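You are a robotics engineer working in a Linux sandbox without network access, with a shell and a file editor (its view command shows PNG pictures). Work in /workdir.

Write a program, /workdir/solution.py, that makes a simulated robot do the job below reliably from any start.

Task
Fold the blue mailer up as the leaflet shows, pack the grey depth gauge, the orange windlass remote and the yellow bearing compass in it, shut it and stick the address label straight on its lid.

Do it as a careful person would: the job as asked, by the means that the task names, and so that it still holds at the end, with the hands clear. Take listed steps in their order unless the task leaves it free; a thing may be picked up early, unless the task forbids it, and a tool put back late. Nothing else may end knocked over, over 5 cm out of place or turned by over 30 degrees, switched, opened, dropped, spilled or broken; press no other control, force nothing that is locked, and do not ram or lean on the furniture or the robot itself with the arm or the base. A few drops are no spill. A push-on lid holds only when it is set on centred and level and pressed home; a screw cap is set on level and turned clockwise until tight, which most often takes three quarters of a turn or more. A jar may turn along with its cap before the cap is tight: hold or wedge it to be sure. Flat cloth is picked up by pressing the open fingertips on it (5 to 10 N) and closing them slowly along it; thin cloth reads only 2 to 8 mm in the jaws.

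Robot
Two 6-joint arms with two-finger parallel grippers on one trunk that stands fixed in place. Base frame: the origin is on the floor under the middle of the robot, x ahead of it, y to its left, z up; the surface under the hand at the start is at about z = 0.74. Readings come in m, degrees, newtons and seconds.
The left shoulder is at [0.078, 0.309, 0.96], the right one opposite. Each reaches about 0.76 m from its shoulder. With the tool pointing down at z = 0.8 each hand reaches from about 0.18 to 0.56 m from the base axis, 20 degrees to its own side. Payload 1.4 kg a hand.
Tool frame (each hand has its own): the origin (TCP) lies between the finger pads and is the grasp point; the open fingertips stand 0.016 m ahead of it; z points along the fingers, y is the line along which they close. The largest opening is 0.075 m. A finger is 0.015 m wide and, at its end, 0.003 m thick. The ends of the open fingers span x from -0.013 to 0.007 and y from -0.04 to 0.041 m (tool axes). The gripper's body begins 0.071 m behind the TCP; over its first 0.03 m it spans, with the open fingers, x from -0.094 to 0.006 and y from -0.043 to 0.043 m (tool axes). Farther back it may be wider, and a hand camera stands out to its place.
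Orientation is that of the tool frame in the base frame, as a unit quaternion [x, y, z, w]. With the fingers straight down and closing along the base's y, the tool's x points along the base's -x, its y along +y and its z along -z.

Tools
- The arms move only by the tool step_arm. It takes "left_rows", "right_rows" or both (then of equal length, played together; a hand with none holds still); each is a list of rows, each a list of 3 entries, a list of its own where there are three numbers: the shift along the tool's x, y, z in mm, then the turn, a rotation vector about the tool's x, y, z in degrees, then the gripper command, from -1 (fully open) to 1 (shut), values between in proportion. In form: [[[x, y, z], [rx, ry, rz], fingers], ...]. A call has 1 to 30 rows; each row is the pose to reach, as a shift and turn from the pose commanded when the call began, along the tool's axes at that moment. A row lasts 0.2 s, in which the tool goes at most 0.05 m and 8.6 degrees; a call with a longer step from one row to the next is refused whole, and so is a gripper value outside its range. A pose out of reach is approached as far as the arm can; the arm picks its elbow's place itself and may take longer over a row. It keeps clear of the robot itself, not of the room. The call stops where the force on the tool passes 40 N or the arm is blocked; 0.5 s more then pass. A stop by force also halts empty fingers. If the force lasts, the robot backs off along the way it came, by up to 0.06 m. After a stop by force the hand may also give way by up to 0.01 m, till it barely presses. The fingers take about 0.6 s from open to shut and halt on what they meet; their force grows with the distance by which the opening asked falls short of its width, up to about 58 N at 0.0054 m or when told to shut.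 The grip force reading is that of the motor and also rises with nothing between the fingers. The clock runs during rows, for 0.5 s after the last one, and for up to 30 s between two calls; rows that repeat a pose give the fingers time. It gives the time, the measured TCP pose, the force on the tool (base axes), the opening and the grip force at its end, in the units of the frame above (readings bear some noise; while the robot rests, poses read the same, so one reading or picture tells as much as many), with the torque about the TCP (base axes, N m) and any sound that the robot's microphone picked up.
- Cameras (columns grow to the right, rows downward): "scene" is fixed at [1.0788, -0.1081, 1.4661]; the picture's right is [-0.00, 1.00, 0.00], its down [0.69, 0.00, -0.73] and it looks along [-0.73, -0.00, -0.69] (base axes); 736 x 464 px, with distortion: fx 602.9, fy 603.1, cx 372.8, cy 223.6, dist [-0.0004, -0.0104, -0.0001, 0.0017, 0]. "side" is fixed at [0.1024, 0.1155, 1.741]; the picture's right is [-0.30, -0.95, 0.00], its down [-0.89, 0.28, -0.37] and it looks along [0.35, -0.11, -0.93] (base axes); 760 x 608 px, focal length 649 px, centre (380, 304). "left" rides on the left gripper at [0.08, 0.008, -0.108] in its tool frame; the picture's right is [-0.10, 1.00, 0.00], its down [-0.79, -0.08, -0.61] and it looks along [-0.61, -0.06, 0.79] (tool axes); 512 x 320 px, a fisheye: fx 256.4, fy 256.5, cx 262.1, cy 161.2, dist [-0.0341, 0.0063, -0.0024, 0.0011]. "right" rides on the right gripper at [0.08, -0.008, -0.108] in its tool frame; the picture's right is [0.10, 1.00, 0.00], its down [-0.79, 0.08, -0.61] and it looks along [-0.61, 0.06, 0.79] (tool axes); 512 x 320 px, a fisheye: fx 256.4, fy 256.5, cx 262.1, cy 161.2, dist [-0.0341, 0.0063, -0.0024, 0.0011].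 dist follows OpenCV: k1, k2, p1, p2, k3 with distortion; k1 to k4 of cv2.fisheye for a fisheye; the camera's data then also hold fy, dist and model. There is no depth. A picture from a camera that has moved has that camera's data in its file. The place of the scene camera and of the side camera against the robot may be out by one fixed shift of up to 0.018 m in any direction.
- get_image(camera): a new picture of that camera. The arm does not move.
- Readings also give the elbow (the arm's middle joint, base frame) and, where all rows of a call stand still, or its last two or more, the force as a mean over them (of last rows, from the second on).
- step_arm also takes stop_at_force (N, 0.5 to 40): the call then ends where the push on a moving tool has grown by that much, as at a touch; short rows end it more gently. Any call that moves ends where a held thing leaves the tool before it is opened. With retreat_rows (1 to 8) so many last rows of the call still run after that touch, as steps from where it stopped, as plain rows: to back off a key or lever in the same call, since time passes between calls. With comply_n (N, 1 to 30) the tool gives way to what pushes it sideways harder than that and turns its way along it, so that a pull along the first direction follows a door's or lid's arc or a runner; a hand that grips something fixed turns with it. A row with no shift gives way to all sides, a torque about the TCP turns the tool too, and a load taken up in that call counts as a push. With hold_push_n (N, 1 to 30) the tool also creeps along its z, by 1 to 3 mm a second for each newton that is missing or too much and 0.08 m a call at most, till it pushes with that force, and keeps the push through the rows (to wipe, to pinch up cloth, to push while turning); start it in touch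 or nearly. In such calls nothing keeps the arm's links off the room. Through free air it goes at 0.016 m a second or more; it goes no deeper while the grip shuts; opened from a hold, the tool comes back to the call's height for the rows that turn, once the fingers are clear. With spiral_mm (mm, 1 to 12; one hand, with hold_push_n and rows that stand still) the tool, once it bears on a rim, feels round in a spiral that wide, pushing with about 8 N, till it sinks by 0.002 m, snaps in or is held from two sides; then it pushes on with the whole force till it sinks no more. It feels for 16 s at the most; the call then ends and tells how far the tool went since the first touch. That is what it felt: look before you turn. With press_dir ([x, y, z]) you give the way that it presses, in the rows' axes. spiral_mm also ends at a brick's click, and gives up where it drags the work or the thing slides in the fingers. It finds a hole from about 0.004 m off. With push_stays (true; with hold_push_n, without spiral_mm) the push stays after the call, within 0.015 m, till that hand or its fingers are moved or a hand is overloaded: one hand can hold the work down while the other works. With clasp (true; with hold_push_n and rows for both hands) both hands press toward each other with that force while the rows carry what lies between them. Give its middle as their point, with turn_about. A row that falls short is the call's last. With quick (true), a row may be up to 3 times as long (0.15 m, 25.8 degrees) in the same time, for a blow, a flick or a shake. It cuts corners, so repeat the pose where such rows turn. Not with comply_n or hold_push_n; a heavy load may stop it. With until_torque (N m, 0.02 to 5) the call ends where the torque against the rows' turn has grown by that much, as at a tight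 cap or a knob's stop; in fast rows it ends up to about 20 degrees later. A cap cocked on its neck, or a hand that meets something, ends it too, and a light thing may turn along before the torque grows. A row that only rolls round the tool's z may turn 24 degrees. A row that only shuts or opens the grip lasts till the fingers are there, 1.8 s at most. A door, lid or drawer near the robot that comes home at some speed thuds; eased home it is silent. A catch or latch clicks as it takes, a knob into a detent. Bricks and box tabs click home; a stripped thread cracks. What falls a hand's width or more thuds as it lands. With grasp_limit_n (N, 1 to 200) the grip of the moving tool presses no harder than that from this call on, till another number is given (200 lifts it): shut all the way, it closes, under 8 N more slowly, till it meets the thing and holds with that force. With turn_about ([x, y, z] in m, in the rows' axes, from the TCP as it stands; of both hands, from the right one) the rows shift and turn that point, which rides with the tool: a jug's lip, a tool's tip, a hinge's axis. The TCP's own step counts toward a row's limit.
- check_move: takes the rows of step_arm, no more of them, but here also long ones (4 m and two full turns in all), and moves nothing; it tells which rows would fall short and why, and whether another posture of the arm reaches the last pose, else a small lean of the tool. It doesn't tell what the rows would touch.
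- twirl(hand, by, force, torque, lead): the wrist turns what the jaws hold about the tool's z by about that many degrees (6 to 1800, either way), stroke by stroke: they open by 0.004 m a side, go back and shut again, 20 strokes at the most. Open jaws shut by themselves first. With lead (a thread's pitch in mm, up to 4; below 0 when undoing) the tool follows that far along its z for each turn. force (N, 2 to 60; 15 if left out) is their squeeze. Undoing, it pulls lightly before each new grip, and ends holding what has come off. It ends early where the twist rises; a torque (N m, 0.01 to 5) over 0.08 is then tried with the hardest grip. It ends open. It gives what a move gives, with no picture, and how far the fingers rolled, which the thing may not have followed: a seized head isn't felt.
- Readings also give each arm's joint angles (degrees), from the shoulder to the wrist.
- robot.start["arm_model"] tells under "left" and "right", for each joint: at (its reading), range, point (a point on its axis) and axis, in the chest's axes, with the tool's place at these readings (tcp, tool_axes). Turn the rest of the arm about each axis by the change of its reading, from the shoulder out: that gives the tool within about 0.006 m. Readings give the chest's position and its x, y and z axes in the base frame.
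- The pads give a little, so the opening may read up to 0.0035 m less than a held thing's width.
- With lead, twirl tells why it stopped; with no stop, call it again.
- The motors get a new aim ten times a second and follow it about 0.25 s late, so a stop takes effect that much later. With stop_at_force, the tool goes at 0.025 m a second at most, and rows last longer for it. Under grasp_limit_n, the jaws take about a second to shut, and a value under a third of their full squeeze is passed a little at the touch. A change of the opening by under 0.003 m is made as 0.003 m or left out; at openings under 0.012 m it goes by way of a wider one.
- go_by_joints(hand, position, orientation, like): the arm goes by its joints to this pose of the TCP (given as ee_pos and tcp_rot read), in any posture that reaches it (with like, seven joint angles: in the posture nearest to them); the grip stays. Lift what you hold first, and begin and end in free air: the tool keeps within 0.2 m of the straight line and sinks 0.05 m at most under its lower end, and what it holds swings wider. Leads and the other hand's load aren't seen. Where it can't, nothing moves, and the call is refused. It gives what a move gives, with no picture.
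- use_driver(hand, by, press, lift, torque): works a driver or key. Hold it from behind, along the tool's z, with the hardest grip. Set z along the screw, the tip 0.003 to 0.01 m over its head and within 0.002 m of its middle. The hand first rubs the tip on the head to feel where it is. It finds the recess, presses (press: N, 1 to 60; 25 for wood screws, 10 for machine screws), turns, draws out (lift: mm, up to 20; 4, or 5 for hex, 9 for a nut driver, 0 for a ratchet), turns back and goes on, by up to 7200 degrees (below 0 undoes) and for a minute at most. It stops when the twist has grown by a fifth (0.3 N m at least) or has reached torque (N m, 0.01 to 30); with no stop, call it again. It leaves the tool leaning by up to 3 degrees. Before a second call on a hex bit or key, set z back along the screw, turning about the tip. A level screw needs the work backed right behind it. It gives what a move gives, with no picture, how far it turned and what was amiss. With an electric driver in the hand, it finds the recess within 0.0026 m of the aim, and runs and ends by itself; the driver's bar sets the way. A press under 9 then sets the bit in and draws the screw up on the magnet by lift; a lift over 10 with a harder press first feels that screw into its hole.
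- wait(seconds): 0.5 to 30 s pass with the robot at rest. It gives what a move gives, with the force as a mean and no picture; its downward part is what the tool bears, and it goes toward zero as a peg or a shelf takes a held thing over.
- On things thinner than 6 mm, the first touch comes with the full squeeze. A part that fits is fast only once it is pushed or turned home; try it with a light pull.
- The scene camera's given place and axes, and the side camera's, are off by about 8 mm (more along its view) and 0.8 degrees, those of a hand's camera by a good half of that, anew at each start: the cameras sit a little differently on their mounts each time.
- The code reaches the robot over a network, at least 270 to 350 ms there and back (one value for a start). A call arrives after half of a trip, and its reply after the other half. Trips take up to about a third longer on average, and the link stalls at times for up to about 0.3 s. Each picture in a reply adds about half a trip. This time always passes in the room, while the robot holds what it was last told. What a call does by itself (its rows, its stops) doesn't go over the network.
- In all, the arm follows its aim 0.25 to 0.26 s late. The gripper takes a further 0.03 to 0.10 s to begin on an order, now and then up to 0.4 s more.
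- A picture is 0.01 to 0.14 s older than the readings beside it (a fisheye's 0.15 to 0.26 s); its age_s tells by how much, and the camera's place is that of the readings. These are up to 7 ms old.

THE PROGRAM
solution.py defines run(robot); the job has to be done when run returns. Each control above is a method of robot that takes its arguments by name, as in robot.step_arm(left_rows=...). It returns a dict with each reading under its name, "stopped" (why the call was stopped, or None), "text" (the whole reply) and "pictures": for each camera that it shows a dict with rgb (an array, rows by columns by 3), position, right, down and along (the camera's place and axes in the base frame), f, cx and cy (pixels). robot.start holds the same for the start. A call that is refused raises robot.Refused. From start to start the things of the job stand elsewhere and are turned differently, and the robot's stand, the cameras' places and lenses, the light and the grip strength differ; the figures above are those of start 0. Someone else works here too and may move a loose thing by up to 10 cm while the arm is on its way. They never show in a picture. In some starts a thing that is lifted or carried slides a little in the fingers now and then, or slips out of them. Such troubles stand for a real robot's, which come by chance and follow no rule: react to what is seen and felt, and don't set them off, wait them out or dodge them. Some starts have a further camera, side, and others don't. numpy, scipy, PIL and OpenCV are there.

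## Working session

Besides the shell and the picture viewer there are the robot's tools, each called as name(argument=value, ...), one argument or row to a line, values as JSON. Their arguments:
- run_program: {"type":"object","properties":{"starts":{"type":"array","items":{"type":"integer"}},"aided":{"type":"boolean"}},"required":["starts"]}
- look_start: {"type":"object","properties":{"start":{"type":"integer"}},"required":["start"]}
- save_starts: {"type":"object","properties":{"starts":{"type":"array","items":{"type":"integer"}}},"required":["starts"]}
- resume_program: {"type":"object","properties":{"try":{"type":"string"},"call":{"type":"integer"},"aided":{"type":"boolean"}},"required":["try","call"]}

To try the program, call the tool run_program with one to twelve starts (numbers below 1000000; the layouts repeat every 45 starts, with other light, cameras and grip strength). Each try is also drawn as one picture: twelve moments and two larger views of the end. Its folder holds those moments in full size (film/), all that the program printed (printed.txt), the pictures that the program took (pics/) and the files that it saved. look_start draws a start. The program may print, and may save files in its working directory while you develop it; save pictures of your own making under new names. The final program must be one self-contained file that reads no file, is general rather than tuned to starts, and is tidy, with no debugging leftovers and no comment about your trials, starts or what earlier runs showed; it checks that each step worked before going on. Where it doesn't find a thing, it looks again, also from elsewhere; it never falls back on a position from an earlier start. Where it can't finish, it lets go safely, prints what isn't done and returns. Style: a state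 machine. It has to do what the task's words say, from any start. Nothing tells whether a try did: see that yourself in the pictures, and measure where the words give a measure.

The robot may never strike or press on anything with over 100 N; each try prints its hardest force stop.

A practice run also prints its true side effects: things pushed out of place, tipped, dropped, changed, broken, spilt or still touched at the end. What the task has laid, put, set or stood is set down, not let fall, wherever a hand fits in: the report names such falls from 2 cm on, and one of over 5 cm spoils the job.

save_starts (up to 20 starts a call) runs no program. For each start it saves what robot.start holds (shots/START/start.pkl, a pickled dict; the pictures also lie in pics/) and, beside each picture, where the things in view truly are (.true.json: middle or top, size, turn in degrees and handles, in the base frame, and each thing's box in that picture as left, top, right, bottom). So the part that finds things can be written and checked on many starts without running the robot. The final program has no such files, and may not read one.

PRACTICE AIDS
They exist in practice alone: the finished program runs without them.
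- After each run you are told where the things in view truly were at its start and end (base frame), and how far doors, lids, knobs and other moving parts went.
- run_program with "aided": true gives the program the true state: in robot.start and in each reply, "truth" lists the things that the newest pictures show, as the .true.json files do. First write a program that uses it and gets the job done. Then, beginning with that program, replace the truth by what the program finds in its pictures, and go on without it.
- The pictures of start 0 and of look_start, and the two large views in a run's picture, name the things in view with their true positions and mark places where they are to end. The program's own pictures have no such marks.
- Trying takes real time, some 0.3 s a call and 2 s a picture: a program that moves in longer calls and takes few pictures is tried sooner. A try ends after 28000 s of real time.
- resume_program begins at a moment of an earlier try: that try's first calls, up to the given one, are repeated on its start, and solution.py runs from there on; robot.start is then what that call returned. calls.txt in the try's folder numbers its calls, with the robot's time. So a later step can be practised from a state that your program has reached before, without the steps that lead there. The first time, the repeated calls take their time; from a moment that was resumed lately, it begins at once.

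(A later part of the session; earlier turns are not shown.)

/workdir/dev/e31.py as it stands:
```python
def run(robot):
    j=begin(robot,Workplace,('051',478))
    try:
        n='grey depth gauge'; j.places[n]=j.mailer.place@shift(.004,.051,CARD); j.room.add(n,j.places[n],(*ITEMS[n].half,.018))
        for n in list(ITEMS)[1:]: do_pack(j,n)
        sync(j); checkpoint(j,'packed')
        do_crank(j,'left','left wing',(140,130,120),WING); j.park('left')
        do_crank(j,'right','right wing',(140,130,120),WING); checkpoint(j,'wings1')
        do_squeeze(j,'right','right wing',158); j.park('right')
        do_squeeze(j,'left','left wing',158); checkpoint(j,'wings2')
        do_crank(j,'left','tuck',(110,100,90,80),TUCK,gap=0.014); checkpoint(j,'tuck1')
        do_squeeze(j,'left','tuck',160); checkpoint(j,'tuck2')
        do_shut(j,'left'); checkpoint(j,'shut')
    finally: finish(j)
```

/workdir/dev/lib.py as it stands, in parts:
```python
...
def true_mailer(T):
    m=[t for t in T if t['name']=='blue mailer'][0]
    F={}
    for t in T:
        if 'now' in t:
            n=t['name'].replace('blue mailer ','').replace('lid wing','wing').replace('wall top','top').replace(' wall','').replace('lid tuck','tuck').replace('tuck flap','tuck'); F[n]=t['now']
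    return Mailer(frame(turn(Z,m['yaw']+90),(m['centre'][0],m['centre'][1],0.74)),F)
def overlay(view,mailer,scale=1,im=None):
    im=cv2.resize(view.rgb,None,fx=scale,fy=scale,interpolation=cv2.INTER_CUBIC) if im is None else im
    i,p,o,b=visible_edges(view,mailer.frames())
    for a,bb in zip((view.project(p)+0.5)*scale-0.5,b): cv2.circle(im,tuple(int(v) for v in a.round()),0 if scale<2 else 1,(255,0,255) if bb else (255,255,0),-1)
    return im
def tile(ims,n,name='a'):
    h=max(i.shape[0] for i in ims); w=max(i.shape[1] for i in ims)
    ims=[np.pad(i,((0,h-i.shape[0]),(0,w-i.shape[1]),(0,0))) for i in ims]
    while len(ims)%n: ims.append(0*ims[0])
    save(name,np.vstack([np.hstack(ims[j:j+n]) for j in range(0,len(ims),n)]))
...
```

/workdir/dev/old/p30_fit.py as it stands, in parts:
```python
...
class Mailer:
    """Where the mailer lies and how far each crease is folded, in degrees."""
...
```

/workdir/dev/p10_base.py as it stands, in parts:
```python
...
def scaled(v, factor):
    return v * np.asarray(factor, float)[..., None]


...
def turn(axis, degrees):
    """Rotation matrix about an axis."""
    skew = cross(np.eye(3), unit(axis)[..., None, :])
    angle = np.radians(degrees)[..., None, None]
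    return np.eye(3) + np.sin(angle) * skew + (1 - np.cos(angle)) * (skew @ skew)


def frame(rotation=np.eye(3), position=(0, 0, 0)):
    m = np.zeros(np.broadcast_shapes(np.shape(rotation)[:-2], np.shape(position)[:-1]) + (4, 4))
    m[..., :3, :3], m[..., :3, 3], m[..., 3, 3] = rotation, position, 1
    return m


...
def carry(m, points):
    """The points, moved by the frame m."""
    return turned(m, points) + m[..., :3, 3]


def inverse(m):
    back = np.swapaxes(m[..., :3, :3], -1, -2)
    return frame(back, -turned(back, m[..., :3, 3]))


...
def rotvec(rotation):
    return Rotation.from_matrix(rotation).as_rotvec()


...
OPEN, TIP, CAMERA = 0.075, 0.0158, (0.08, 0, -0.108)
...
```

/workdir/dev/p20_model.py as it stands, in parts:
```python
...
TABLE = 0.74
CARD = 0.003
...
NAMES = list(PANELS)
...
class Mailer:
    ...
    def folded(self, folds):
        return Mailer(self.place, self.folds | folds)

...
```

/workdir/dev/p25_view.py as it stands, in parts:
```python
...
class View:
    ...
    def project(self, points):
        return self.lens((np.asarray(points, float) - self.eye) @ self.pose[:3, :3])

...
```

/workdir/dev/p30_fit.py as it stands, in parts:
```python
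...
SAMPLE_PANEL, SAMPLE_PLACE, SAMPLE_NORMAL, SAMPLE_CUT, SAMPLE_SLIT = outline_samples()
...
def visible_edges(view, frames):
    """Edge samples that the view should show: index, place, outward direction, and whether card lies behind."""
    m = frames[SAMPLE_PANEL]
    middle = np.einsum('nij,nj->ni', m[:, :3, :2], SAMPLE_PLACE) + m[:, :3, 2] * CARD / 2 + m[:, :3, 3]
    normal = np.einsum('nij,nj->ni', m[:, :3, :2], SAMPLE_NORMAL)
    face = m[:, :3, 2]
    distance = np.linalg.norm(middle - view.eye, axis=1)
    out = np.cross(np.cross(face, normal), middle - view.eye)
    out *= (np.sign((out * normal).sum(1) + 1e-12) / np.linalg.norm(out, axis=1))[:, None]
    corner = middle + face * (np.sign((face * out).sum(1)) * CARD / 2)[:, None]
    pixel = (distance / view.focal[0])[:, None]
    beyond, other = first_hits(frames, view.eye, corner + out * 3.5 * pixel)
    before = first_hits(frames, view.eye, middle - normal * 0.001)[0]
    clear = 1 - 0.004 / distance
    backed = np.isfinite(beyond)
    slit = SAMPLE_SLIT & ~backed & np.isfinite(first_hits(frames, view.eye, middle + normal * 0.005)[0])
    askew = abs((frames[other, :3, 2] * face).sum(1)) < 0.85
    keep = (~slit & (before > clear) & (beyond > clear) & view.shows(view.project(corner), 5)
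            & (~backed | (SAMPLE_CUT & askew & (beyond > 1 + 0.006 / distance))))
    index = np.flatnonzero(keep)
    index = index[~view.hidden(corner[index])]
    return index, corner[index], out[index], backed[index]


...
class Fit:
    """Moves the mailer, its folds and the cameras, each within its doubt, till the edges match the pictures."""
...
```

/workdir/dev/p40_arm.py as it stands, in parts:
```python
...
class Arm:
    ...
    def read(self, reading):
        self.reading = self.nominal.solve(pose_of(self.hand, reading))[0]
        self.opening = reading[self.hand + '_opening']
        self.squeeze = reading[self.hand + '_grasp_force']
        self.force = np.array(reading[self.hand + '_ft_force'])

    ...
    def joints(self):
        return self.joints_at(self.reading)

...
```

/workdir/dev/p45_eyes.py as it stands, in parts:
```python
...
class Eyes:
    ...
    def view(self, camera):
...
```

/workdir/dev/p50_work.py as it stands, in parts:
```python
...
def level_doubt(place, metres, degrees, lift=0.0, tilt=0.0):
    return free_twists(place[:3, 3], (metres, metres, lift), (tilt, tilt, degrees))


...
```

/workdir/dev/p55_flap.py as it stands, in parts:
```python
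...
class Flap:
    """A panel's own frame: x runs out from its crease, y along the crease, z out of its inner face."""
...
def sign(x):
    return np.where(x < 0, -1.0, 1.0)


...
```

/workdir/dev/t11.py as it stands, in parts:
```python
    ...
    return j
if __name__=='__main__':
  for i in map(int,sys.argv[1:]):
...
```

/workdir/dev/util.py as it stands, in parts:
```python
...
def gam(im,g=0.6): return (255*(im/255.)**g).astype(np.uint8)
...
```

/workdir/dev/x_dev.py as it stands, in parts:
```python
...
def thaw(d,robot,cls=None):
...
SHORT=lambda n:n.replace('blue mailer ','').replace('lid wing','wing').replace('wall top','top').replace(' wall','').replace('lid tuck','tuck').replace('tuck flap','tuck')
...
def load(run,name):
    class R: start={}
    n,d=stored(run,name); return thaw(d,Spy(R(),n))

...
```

View /workdir/v/a.png

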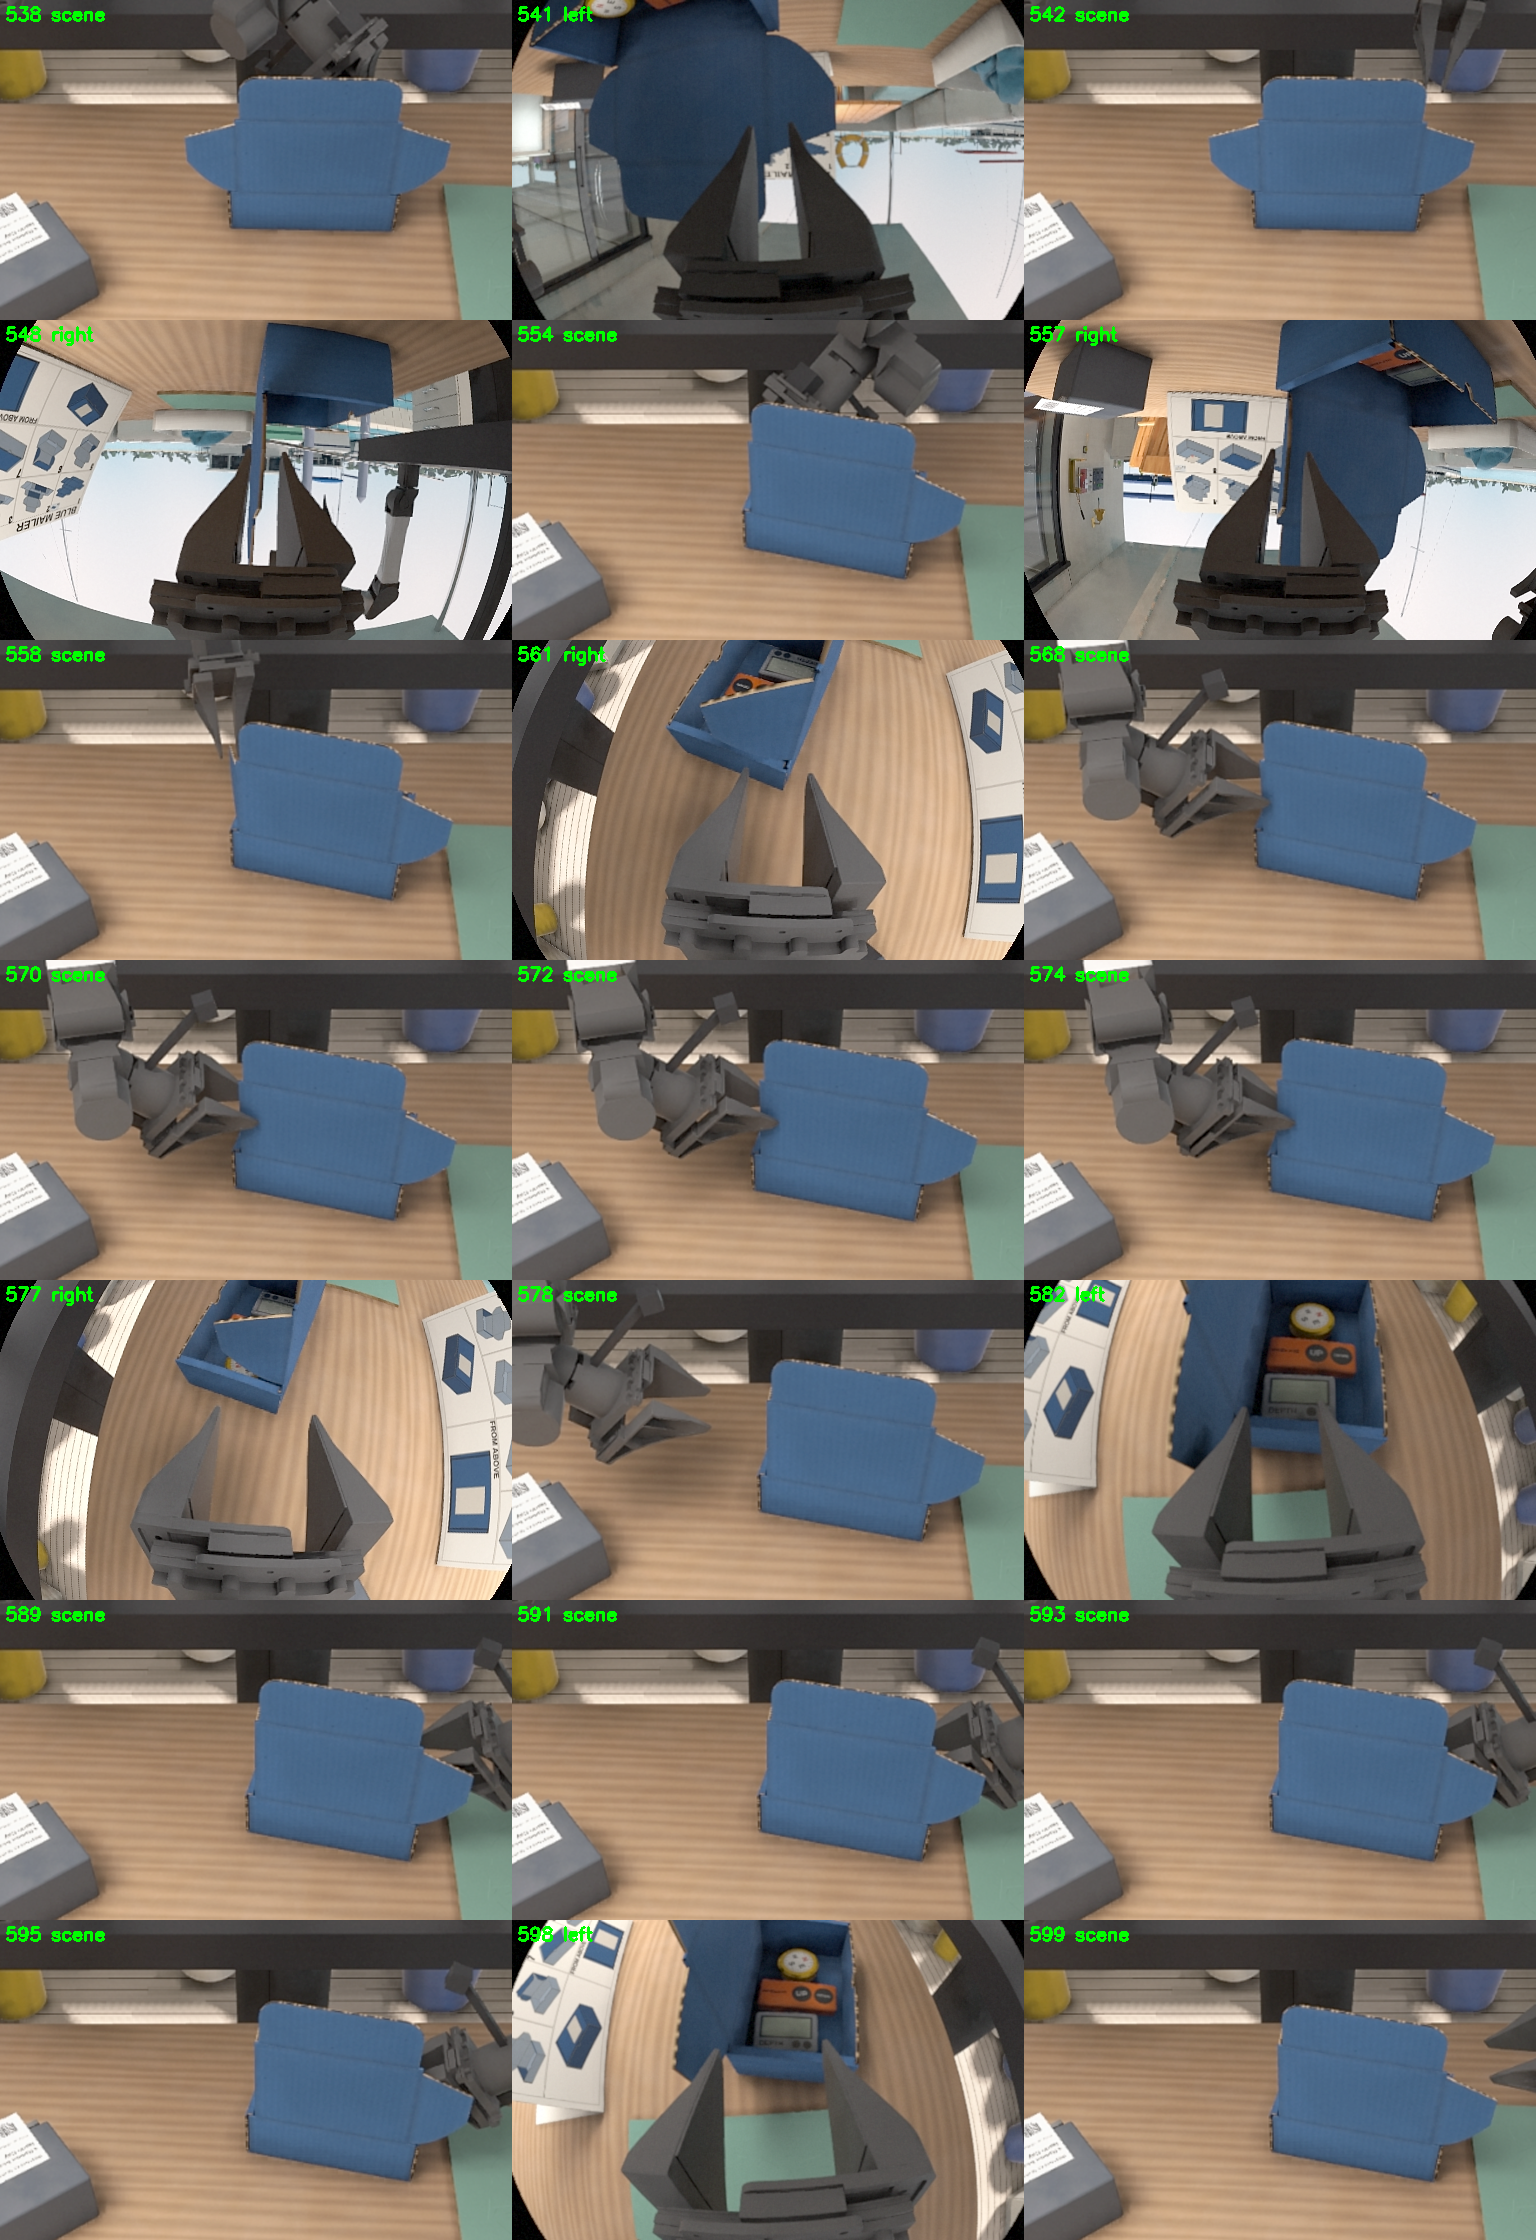

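```bash
cd /workdir/dev; cat >> lib.py <<'E'
class Replay:
    start={}
    def __init__(s,pics): s.pics=pics
    def get_image(s,camera): return dict(pictures={camera:s.pics[camera]})
def logs(run): return pickle.load(open(glob.glob('/workdir/runs/%s*/log.pkl'%run)[0],'rb'))
def replay(l):
    j=thaw(l['state'],Replay({l['cam']:l['pic']})); return j,j.eyes.view(l['cam'])
E
cat > t16.py <<'E'
from lib import *
ims=[]
for l in logs('053'):
    if l['cam']!='scene' and 523<l['n']<550:
        j,v=replay(l); print(l['n'],j.mailer.place[:2,3],j.arms[l['cam']].joints.round())
        m=j.mailer.folded({'left wing':-1})
        ims.append(overlay(v,m,1.6))
        f=Fit(m,[v],level_doubt(m.place,.003,1),{n:.7 for n in NAMES[1:]}|{'lid':3,'left wing':3}); print(f.quality,f.x.round(1))
        ims.append(overlay(v,f.mailer,1.6))
tile([gam(i) for i in ims],2)
E
python3 t16.py
```

```text
529 [0.396 0.032] [  3.  34.  -2.  65. -59.  95.]
0.3009950248756219 [-0.7 -0.5  0.   0.   0.   0.3  0.9  1.1 -1.  -0.1  0.   0.   0.   0.   0.   0.2  0.   0.  -0.2 -0.2  0.   0.   0.3 -0.8 -0.6  0.7 -1.7 -0.6]
541 [0.394 0.03 ] [-35. -12.  57.  -8.  19. -17.]
0.5194174757281553 [ 0.7 -2.3  0.   0.   0.  -1.2 -0.4 -0.3  0.4  0.3  0.   0.   0.1  0.   0.  -0.4  0.  -0.   0.  -0.   0.  -0.3  0.7 -0.4 -0.1 -0.1  0.2 -0.7]
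548 [0.397 0.025] [  5.  34.   6.  44.  57. -78.]
0.6348448687350835 [ 0.8  1.3  0.   0.   0.   0.   1.6 -1.5  0.5 -0.1  0.   0.  -0.3 -0.1  0.   0.5 -0.1  0.  -0.3  0.   0.  -0.2 -0.2 -0.7 -0.3  0.3  0.3  0. ]
```

View /workdir/v/a.png

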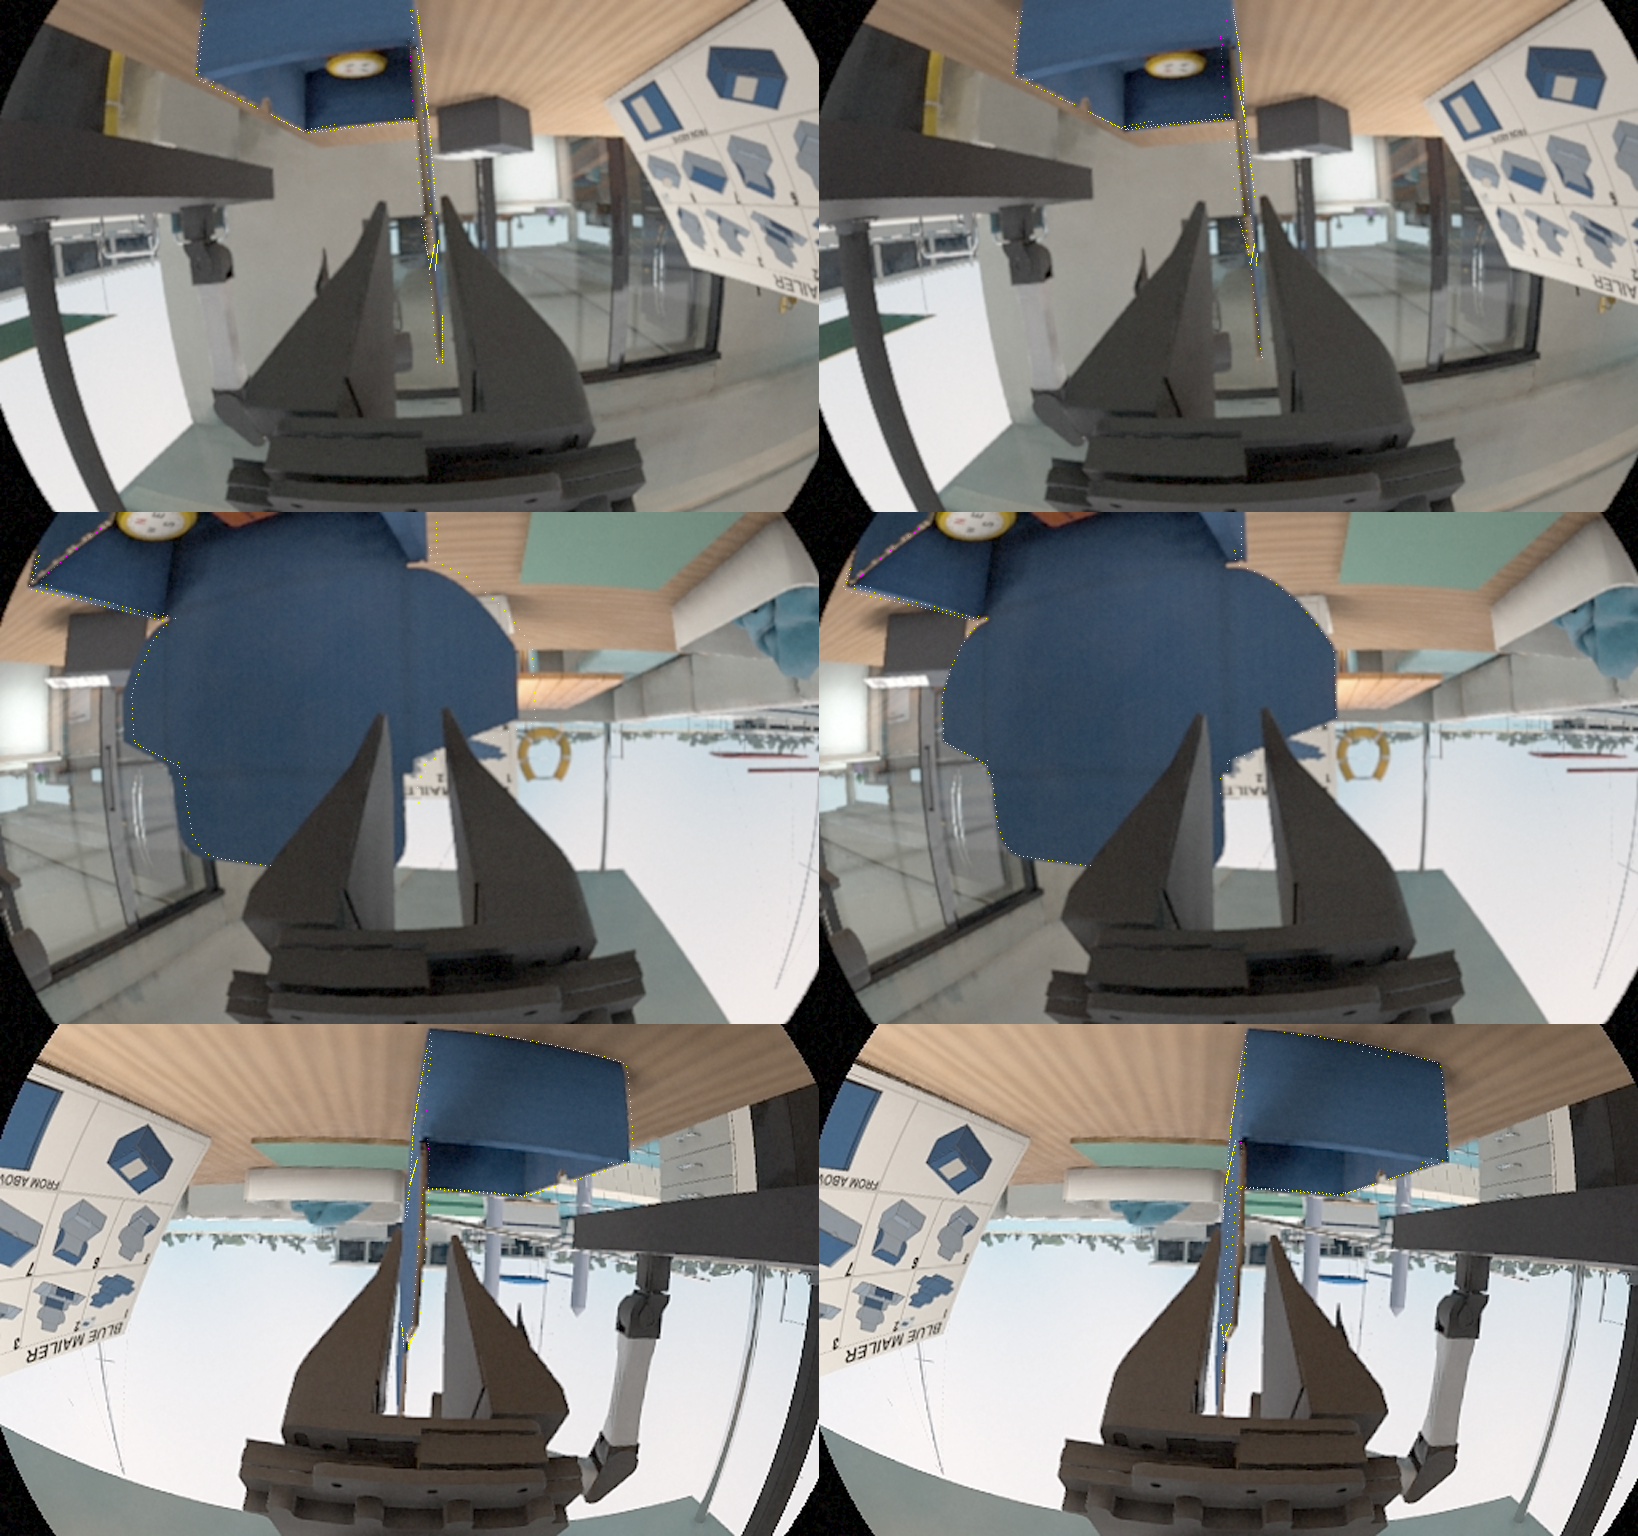

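```bash
cd /workdir/dev; cat > t16.py <<'E'
from lib import *
ims=[]
for l in logs('053'):
    if l['cam']!='scene' and l['n'] in(529,548,561,582):
        j,v=replay(l); a=j.arms[l['cam']]; print(l['n'],a.opening,'lag',(inverse(a.pose)@a.meant)[:3,3]*1000,a.mount[:3,3]*1000,np.degrees(rotvec(a.mount[:3,:3])),a.trim)
        n=l['cam']+' wing'; F=Flap(j.mailer,n); print('  tip in flap',carry(inverse(F.frame)@a.pose,(0,0,TIP))*1000,j.mailer.folds['lid'],j.mailer.folds[n])
        im=cv2.resize(gam(v.rgb),None,fx=4,fy=4,interpolation=cv2.INTER_CUBIC)
        for s in(1,-1):
            for z in(TIP,0,-.02,-.04):
                p=(v.project(carry(a.pose,(.007,s*a.opening/2,z)))+.5)*4-.5; cv2.circle(im,tuple(int(x) for x in p),3,(255,0,0),-1)
        ims.append(im[350:1100,650:1450])
tile(ims,2)
E
python3 t16.py
```

```text
529 0.0175 lag [-0.561  1.54   0.018] [1.005 2.847 9.584] [0.114 0.229 0.033] [ 0.586 -2.     2.    -2.    -0.1   -1.69 ]
  tip in flap [  70.856 -217.176    1.721] -0.4 -0.24084843932707925
548 0.0179 lag [-0.814  0.27   0.684] [-2.092  0.433 -8.026] [-0.629  0.044  0.064] [ 0.075 -0.921  0.172 -0.375  0.014 -0.09 ]
  tip in flap [ 69.36  186.397  -0.105] -1.474722190628374 -0.41146569882726464
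561 0.035 lag [-0.094  0.182  0.69 ] [-2.092  0.433 -8.026] [-0.629  0.044  0.064] [ 0.075 -0.921  0.172 -0.375  0.014 -0.09 ]
  tip in flap [ 21.159 187.282 -30.416] -2.0477124946878815 76.60739287996724
582 0.0369 lag [-0.085  0.467  1.101] [1.005 2.847 9.584] [0.114 0.229 0.033] [ 0.659 -1.889  2.    -1.969 -0.287 -1.556]
  tip in flap [  19.645 -185.57   -31.352] -1.1413138764773127 80.8100693445318
```

View /workdir/v/a.png

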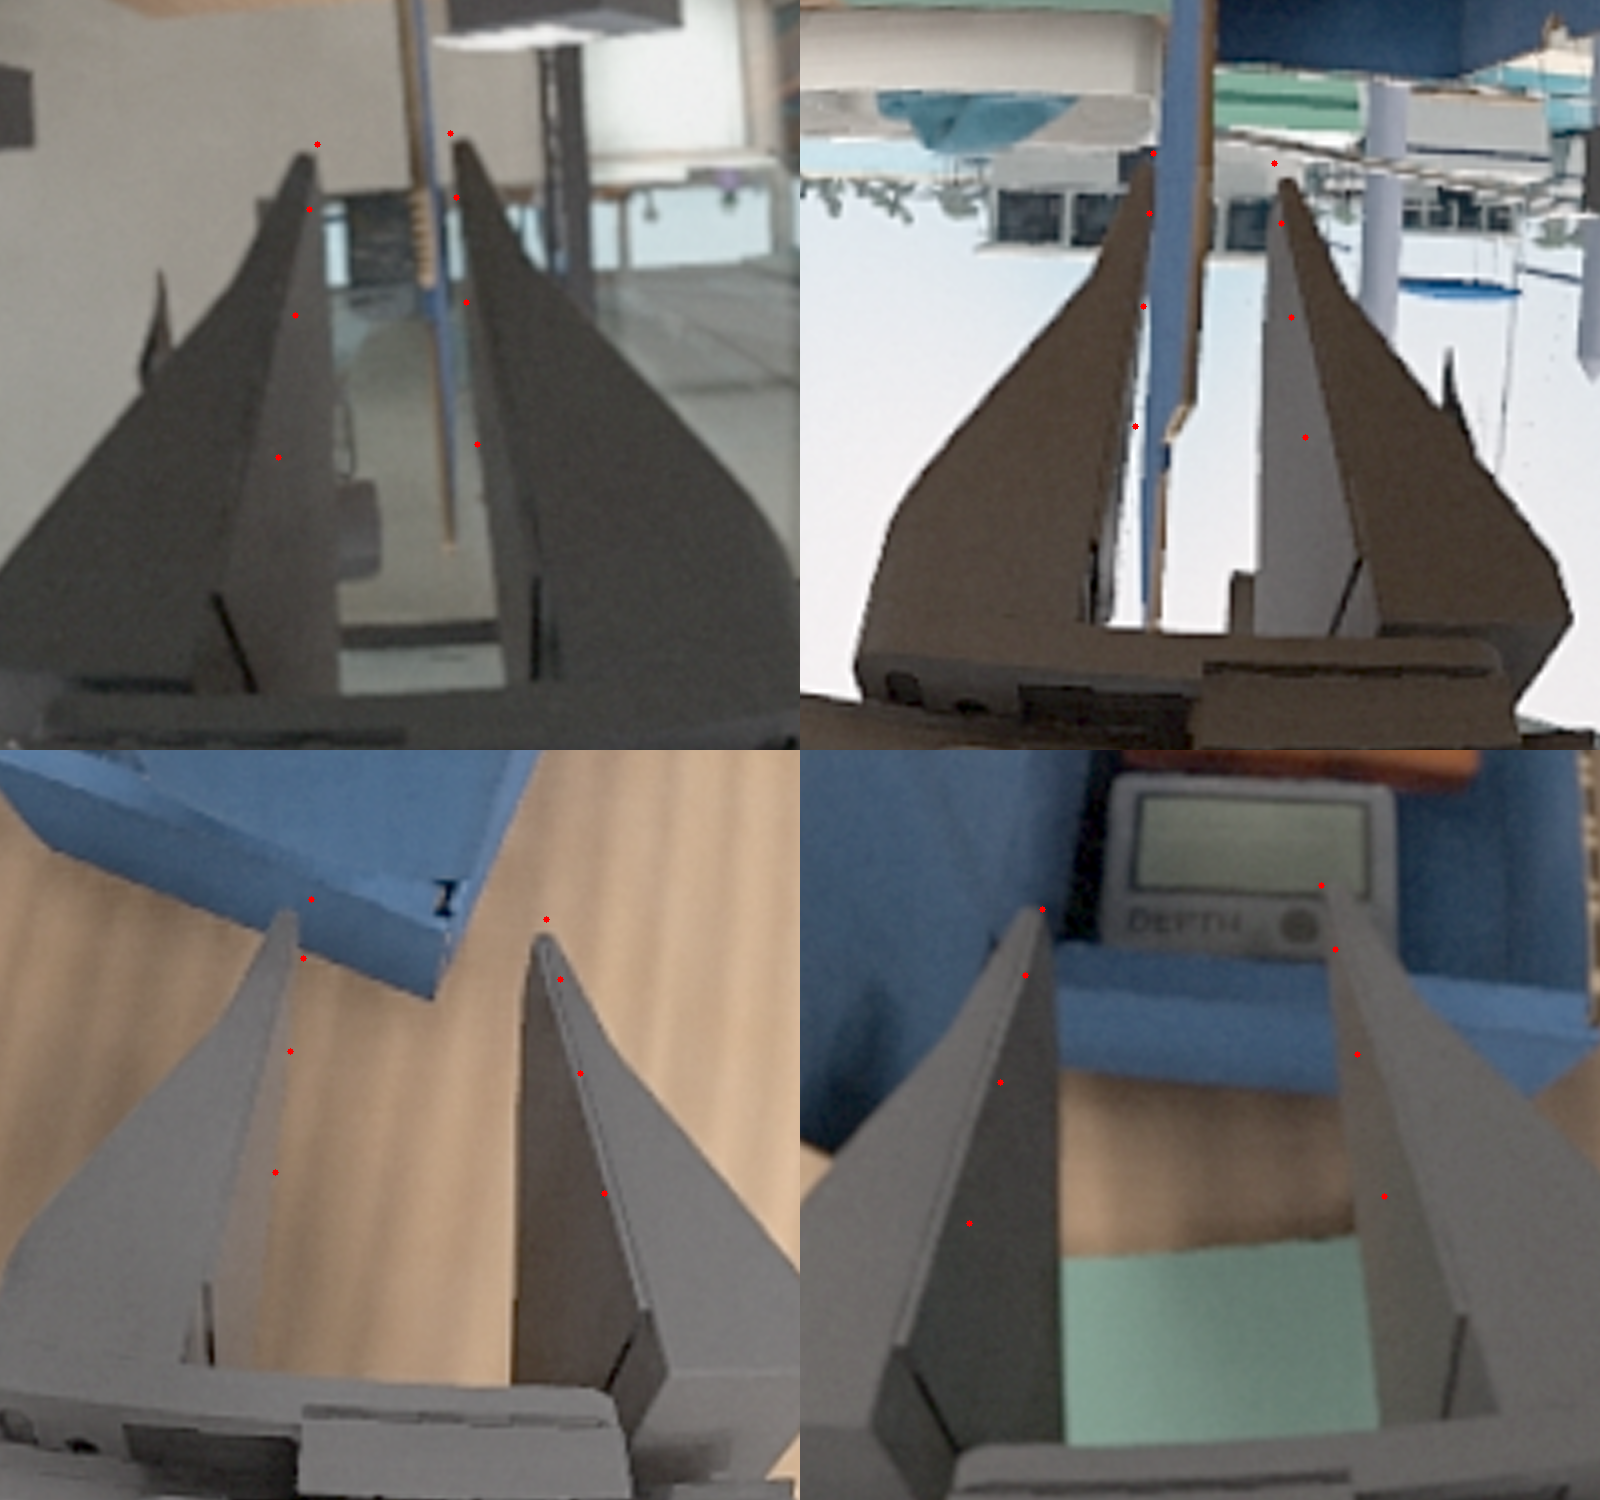

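```bash
cd /workdir/dev
cat > t17.py <<'E'
from lib import *
import sys
def groups(run):
    G=[]
    for l in logs(run):
        if G and G[-1][-1]['n']==l['n']-1 and l['cam'] not in [x['cam'] for x in G[-1]]: G[-1].append(l)
        else: G.append([l])
    return G
def folds_of(g): return {SHORT(t['name']):t['now'] for l in g for t in l['truth'] if 'now' in t}
def place_of(g):
    for l in g:
        for t in l['truth']:
            if t['name']=='blue mailer': return frame(turn(Z,t['yaw']+90),(t['centre'][0]-.012,t['centre'][1]-.001,TABLE)),t['tilt']
    return None,9
def dataset(runs):
    for run in runs:
        F={}
        for g in groups(run):
            F.update(folds_of(g)); P,tilt=place_of(g)
            if tilt>1: continue
            try: J=[replay(l) for l in g]
            except Exception as e: print(run,e); break
            yield run,g[0]['n'],J[-1][0],[v for _,v in J],Mailer(P,J[0][0].mailer.folds|F)
if __name__=='__main__':
  R={}
  for run,n,j,V,m in dataset(sys.argv[1:]):
    for v in V:
        f=Fit(m,[v],level_doubt(m.place,.003,1),{k:1.5 for k in NAMES[1:]})
        d=inverse(m.place)@f.mailer.place; e=max(abs(f.mailer.folds[k]-m.folds[k]) for k in m.folds)
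        R.setdefault(v.camera,[]).append((f.quality,*(d[:2,3]*1000),e,(~f.backed).sum()))
  for c,r in R.items():
    r=np.array(r); print(c,len(r),'q',np.percentile(r[:,0],(5,25,50,75)),'xy',r[:,1:3].mean(0),r[:,1:3].std(0),'fold',np.percentile(r[:,3],(50,90,98)),'n',np.percentile(r[:,4],(5,50)))
E
python3 t17.py 040 045 048 051 053 > /tmp/a0 2>&1 &
sleep 3; python3 - <<'E'
s=open('p30_fit.py').read()
s=s.replace("""    corner = middle + face * (np.sign((face * out).sum(1)) * CARD / 2)[:, None]
""","""    facing = (face * (view.eye - middle)).sum(1) / distance
    corner = middle + scaled(face, np.sign(np.where(SAMPLE_CUT, facing, (face * out).sum(1))) * CARD / 2)
""")
s=s.replace("keep = (~slit & (before","keep = (~slit & (abs(facing) * 0.05 > 7 * pixel[:, 0]) & (before")
open('p30_fit.py','w').write(s)
E
python3 t17.py 040 045 048 051 053; wait; echo OLD; cat /tmp/a0
```

```text
scene 91 q [0.733 0.755 0.769 0.789] xy [-0.525  0.086] [1.118 0.331] fold [1.173 2.072 5.121] n [280.5 310. ]
right 18 q [0.718 0.784 0.807 0.835] xy [0.07  0.777] [0.799 0.811] fold [0.563 1.35  1.542] n [ 91.7 126.5]
left 46 q [0.    0.312 0.583 0.674] xy [-0.787  0.306] [2.172 0.899] fold [0.642 1.315 1.554] n [ 0. 95.]
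OLD
scene 91 q [0.62  0.644 0.717 0.745] xy [-1.585  0.163] [0.58  0.362] fold [1.694 2.508 5.32 ] n [321.5 358. ]
right 18 q [0.63  0.692 0.734 0.766] xy [0.302 1.553] [0.757 0.978] fold [1.767 2.664 2.817] n [115.4 171. ]
left 46 q [0.    0.34  0.515 0.633] xy [-0.662 -0.005] [2.279 1.078] fold [0.834 1.945 3.321] n [ 0. 94.]
```

```bash
cd /workdir/dev; cat > t18.py <<'E'
from t17 import *
ims=[]
for run,n,j,V,m in dataset(sys.argv[1:]):
    for v in V:
        if v.camera=='scene': continue
        f=Fit(m,[v],level_doubt(m.place,.003,1),{k:1.5 for k in NAMES[1:]})
        if f.quality<0.6 and (~f.backed).sum()>20:
            im=gam(overlay(v,f.mailer)); cv2.putText(im,'%s %d q%.2f n%d'%(run,n,f.quality,(~f.backed).sum()),(5,20),0,0.6,(0,255,0),2); ims.append(im)
print(len(ims)); tile(ims[:15],3)
E
python3 t18.py 040 045 048 051 053
```

```text
15
```

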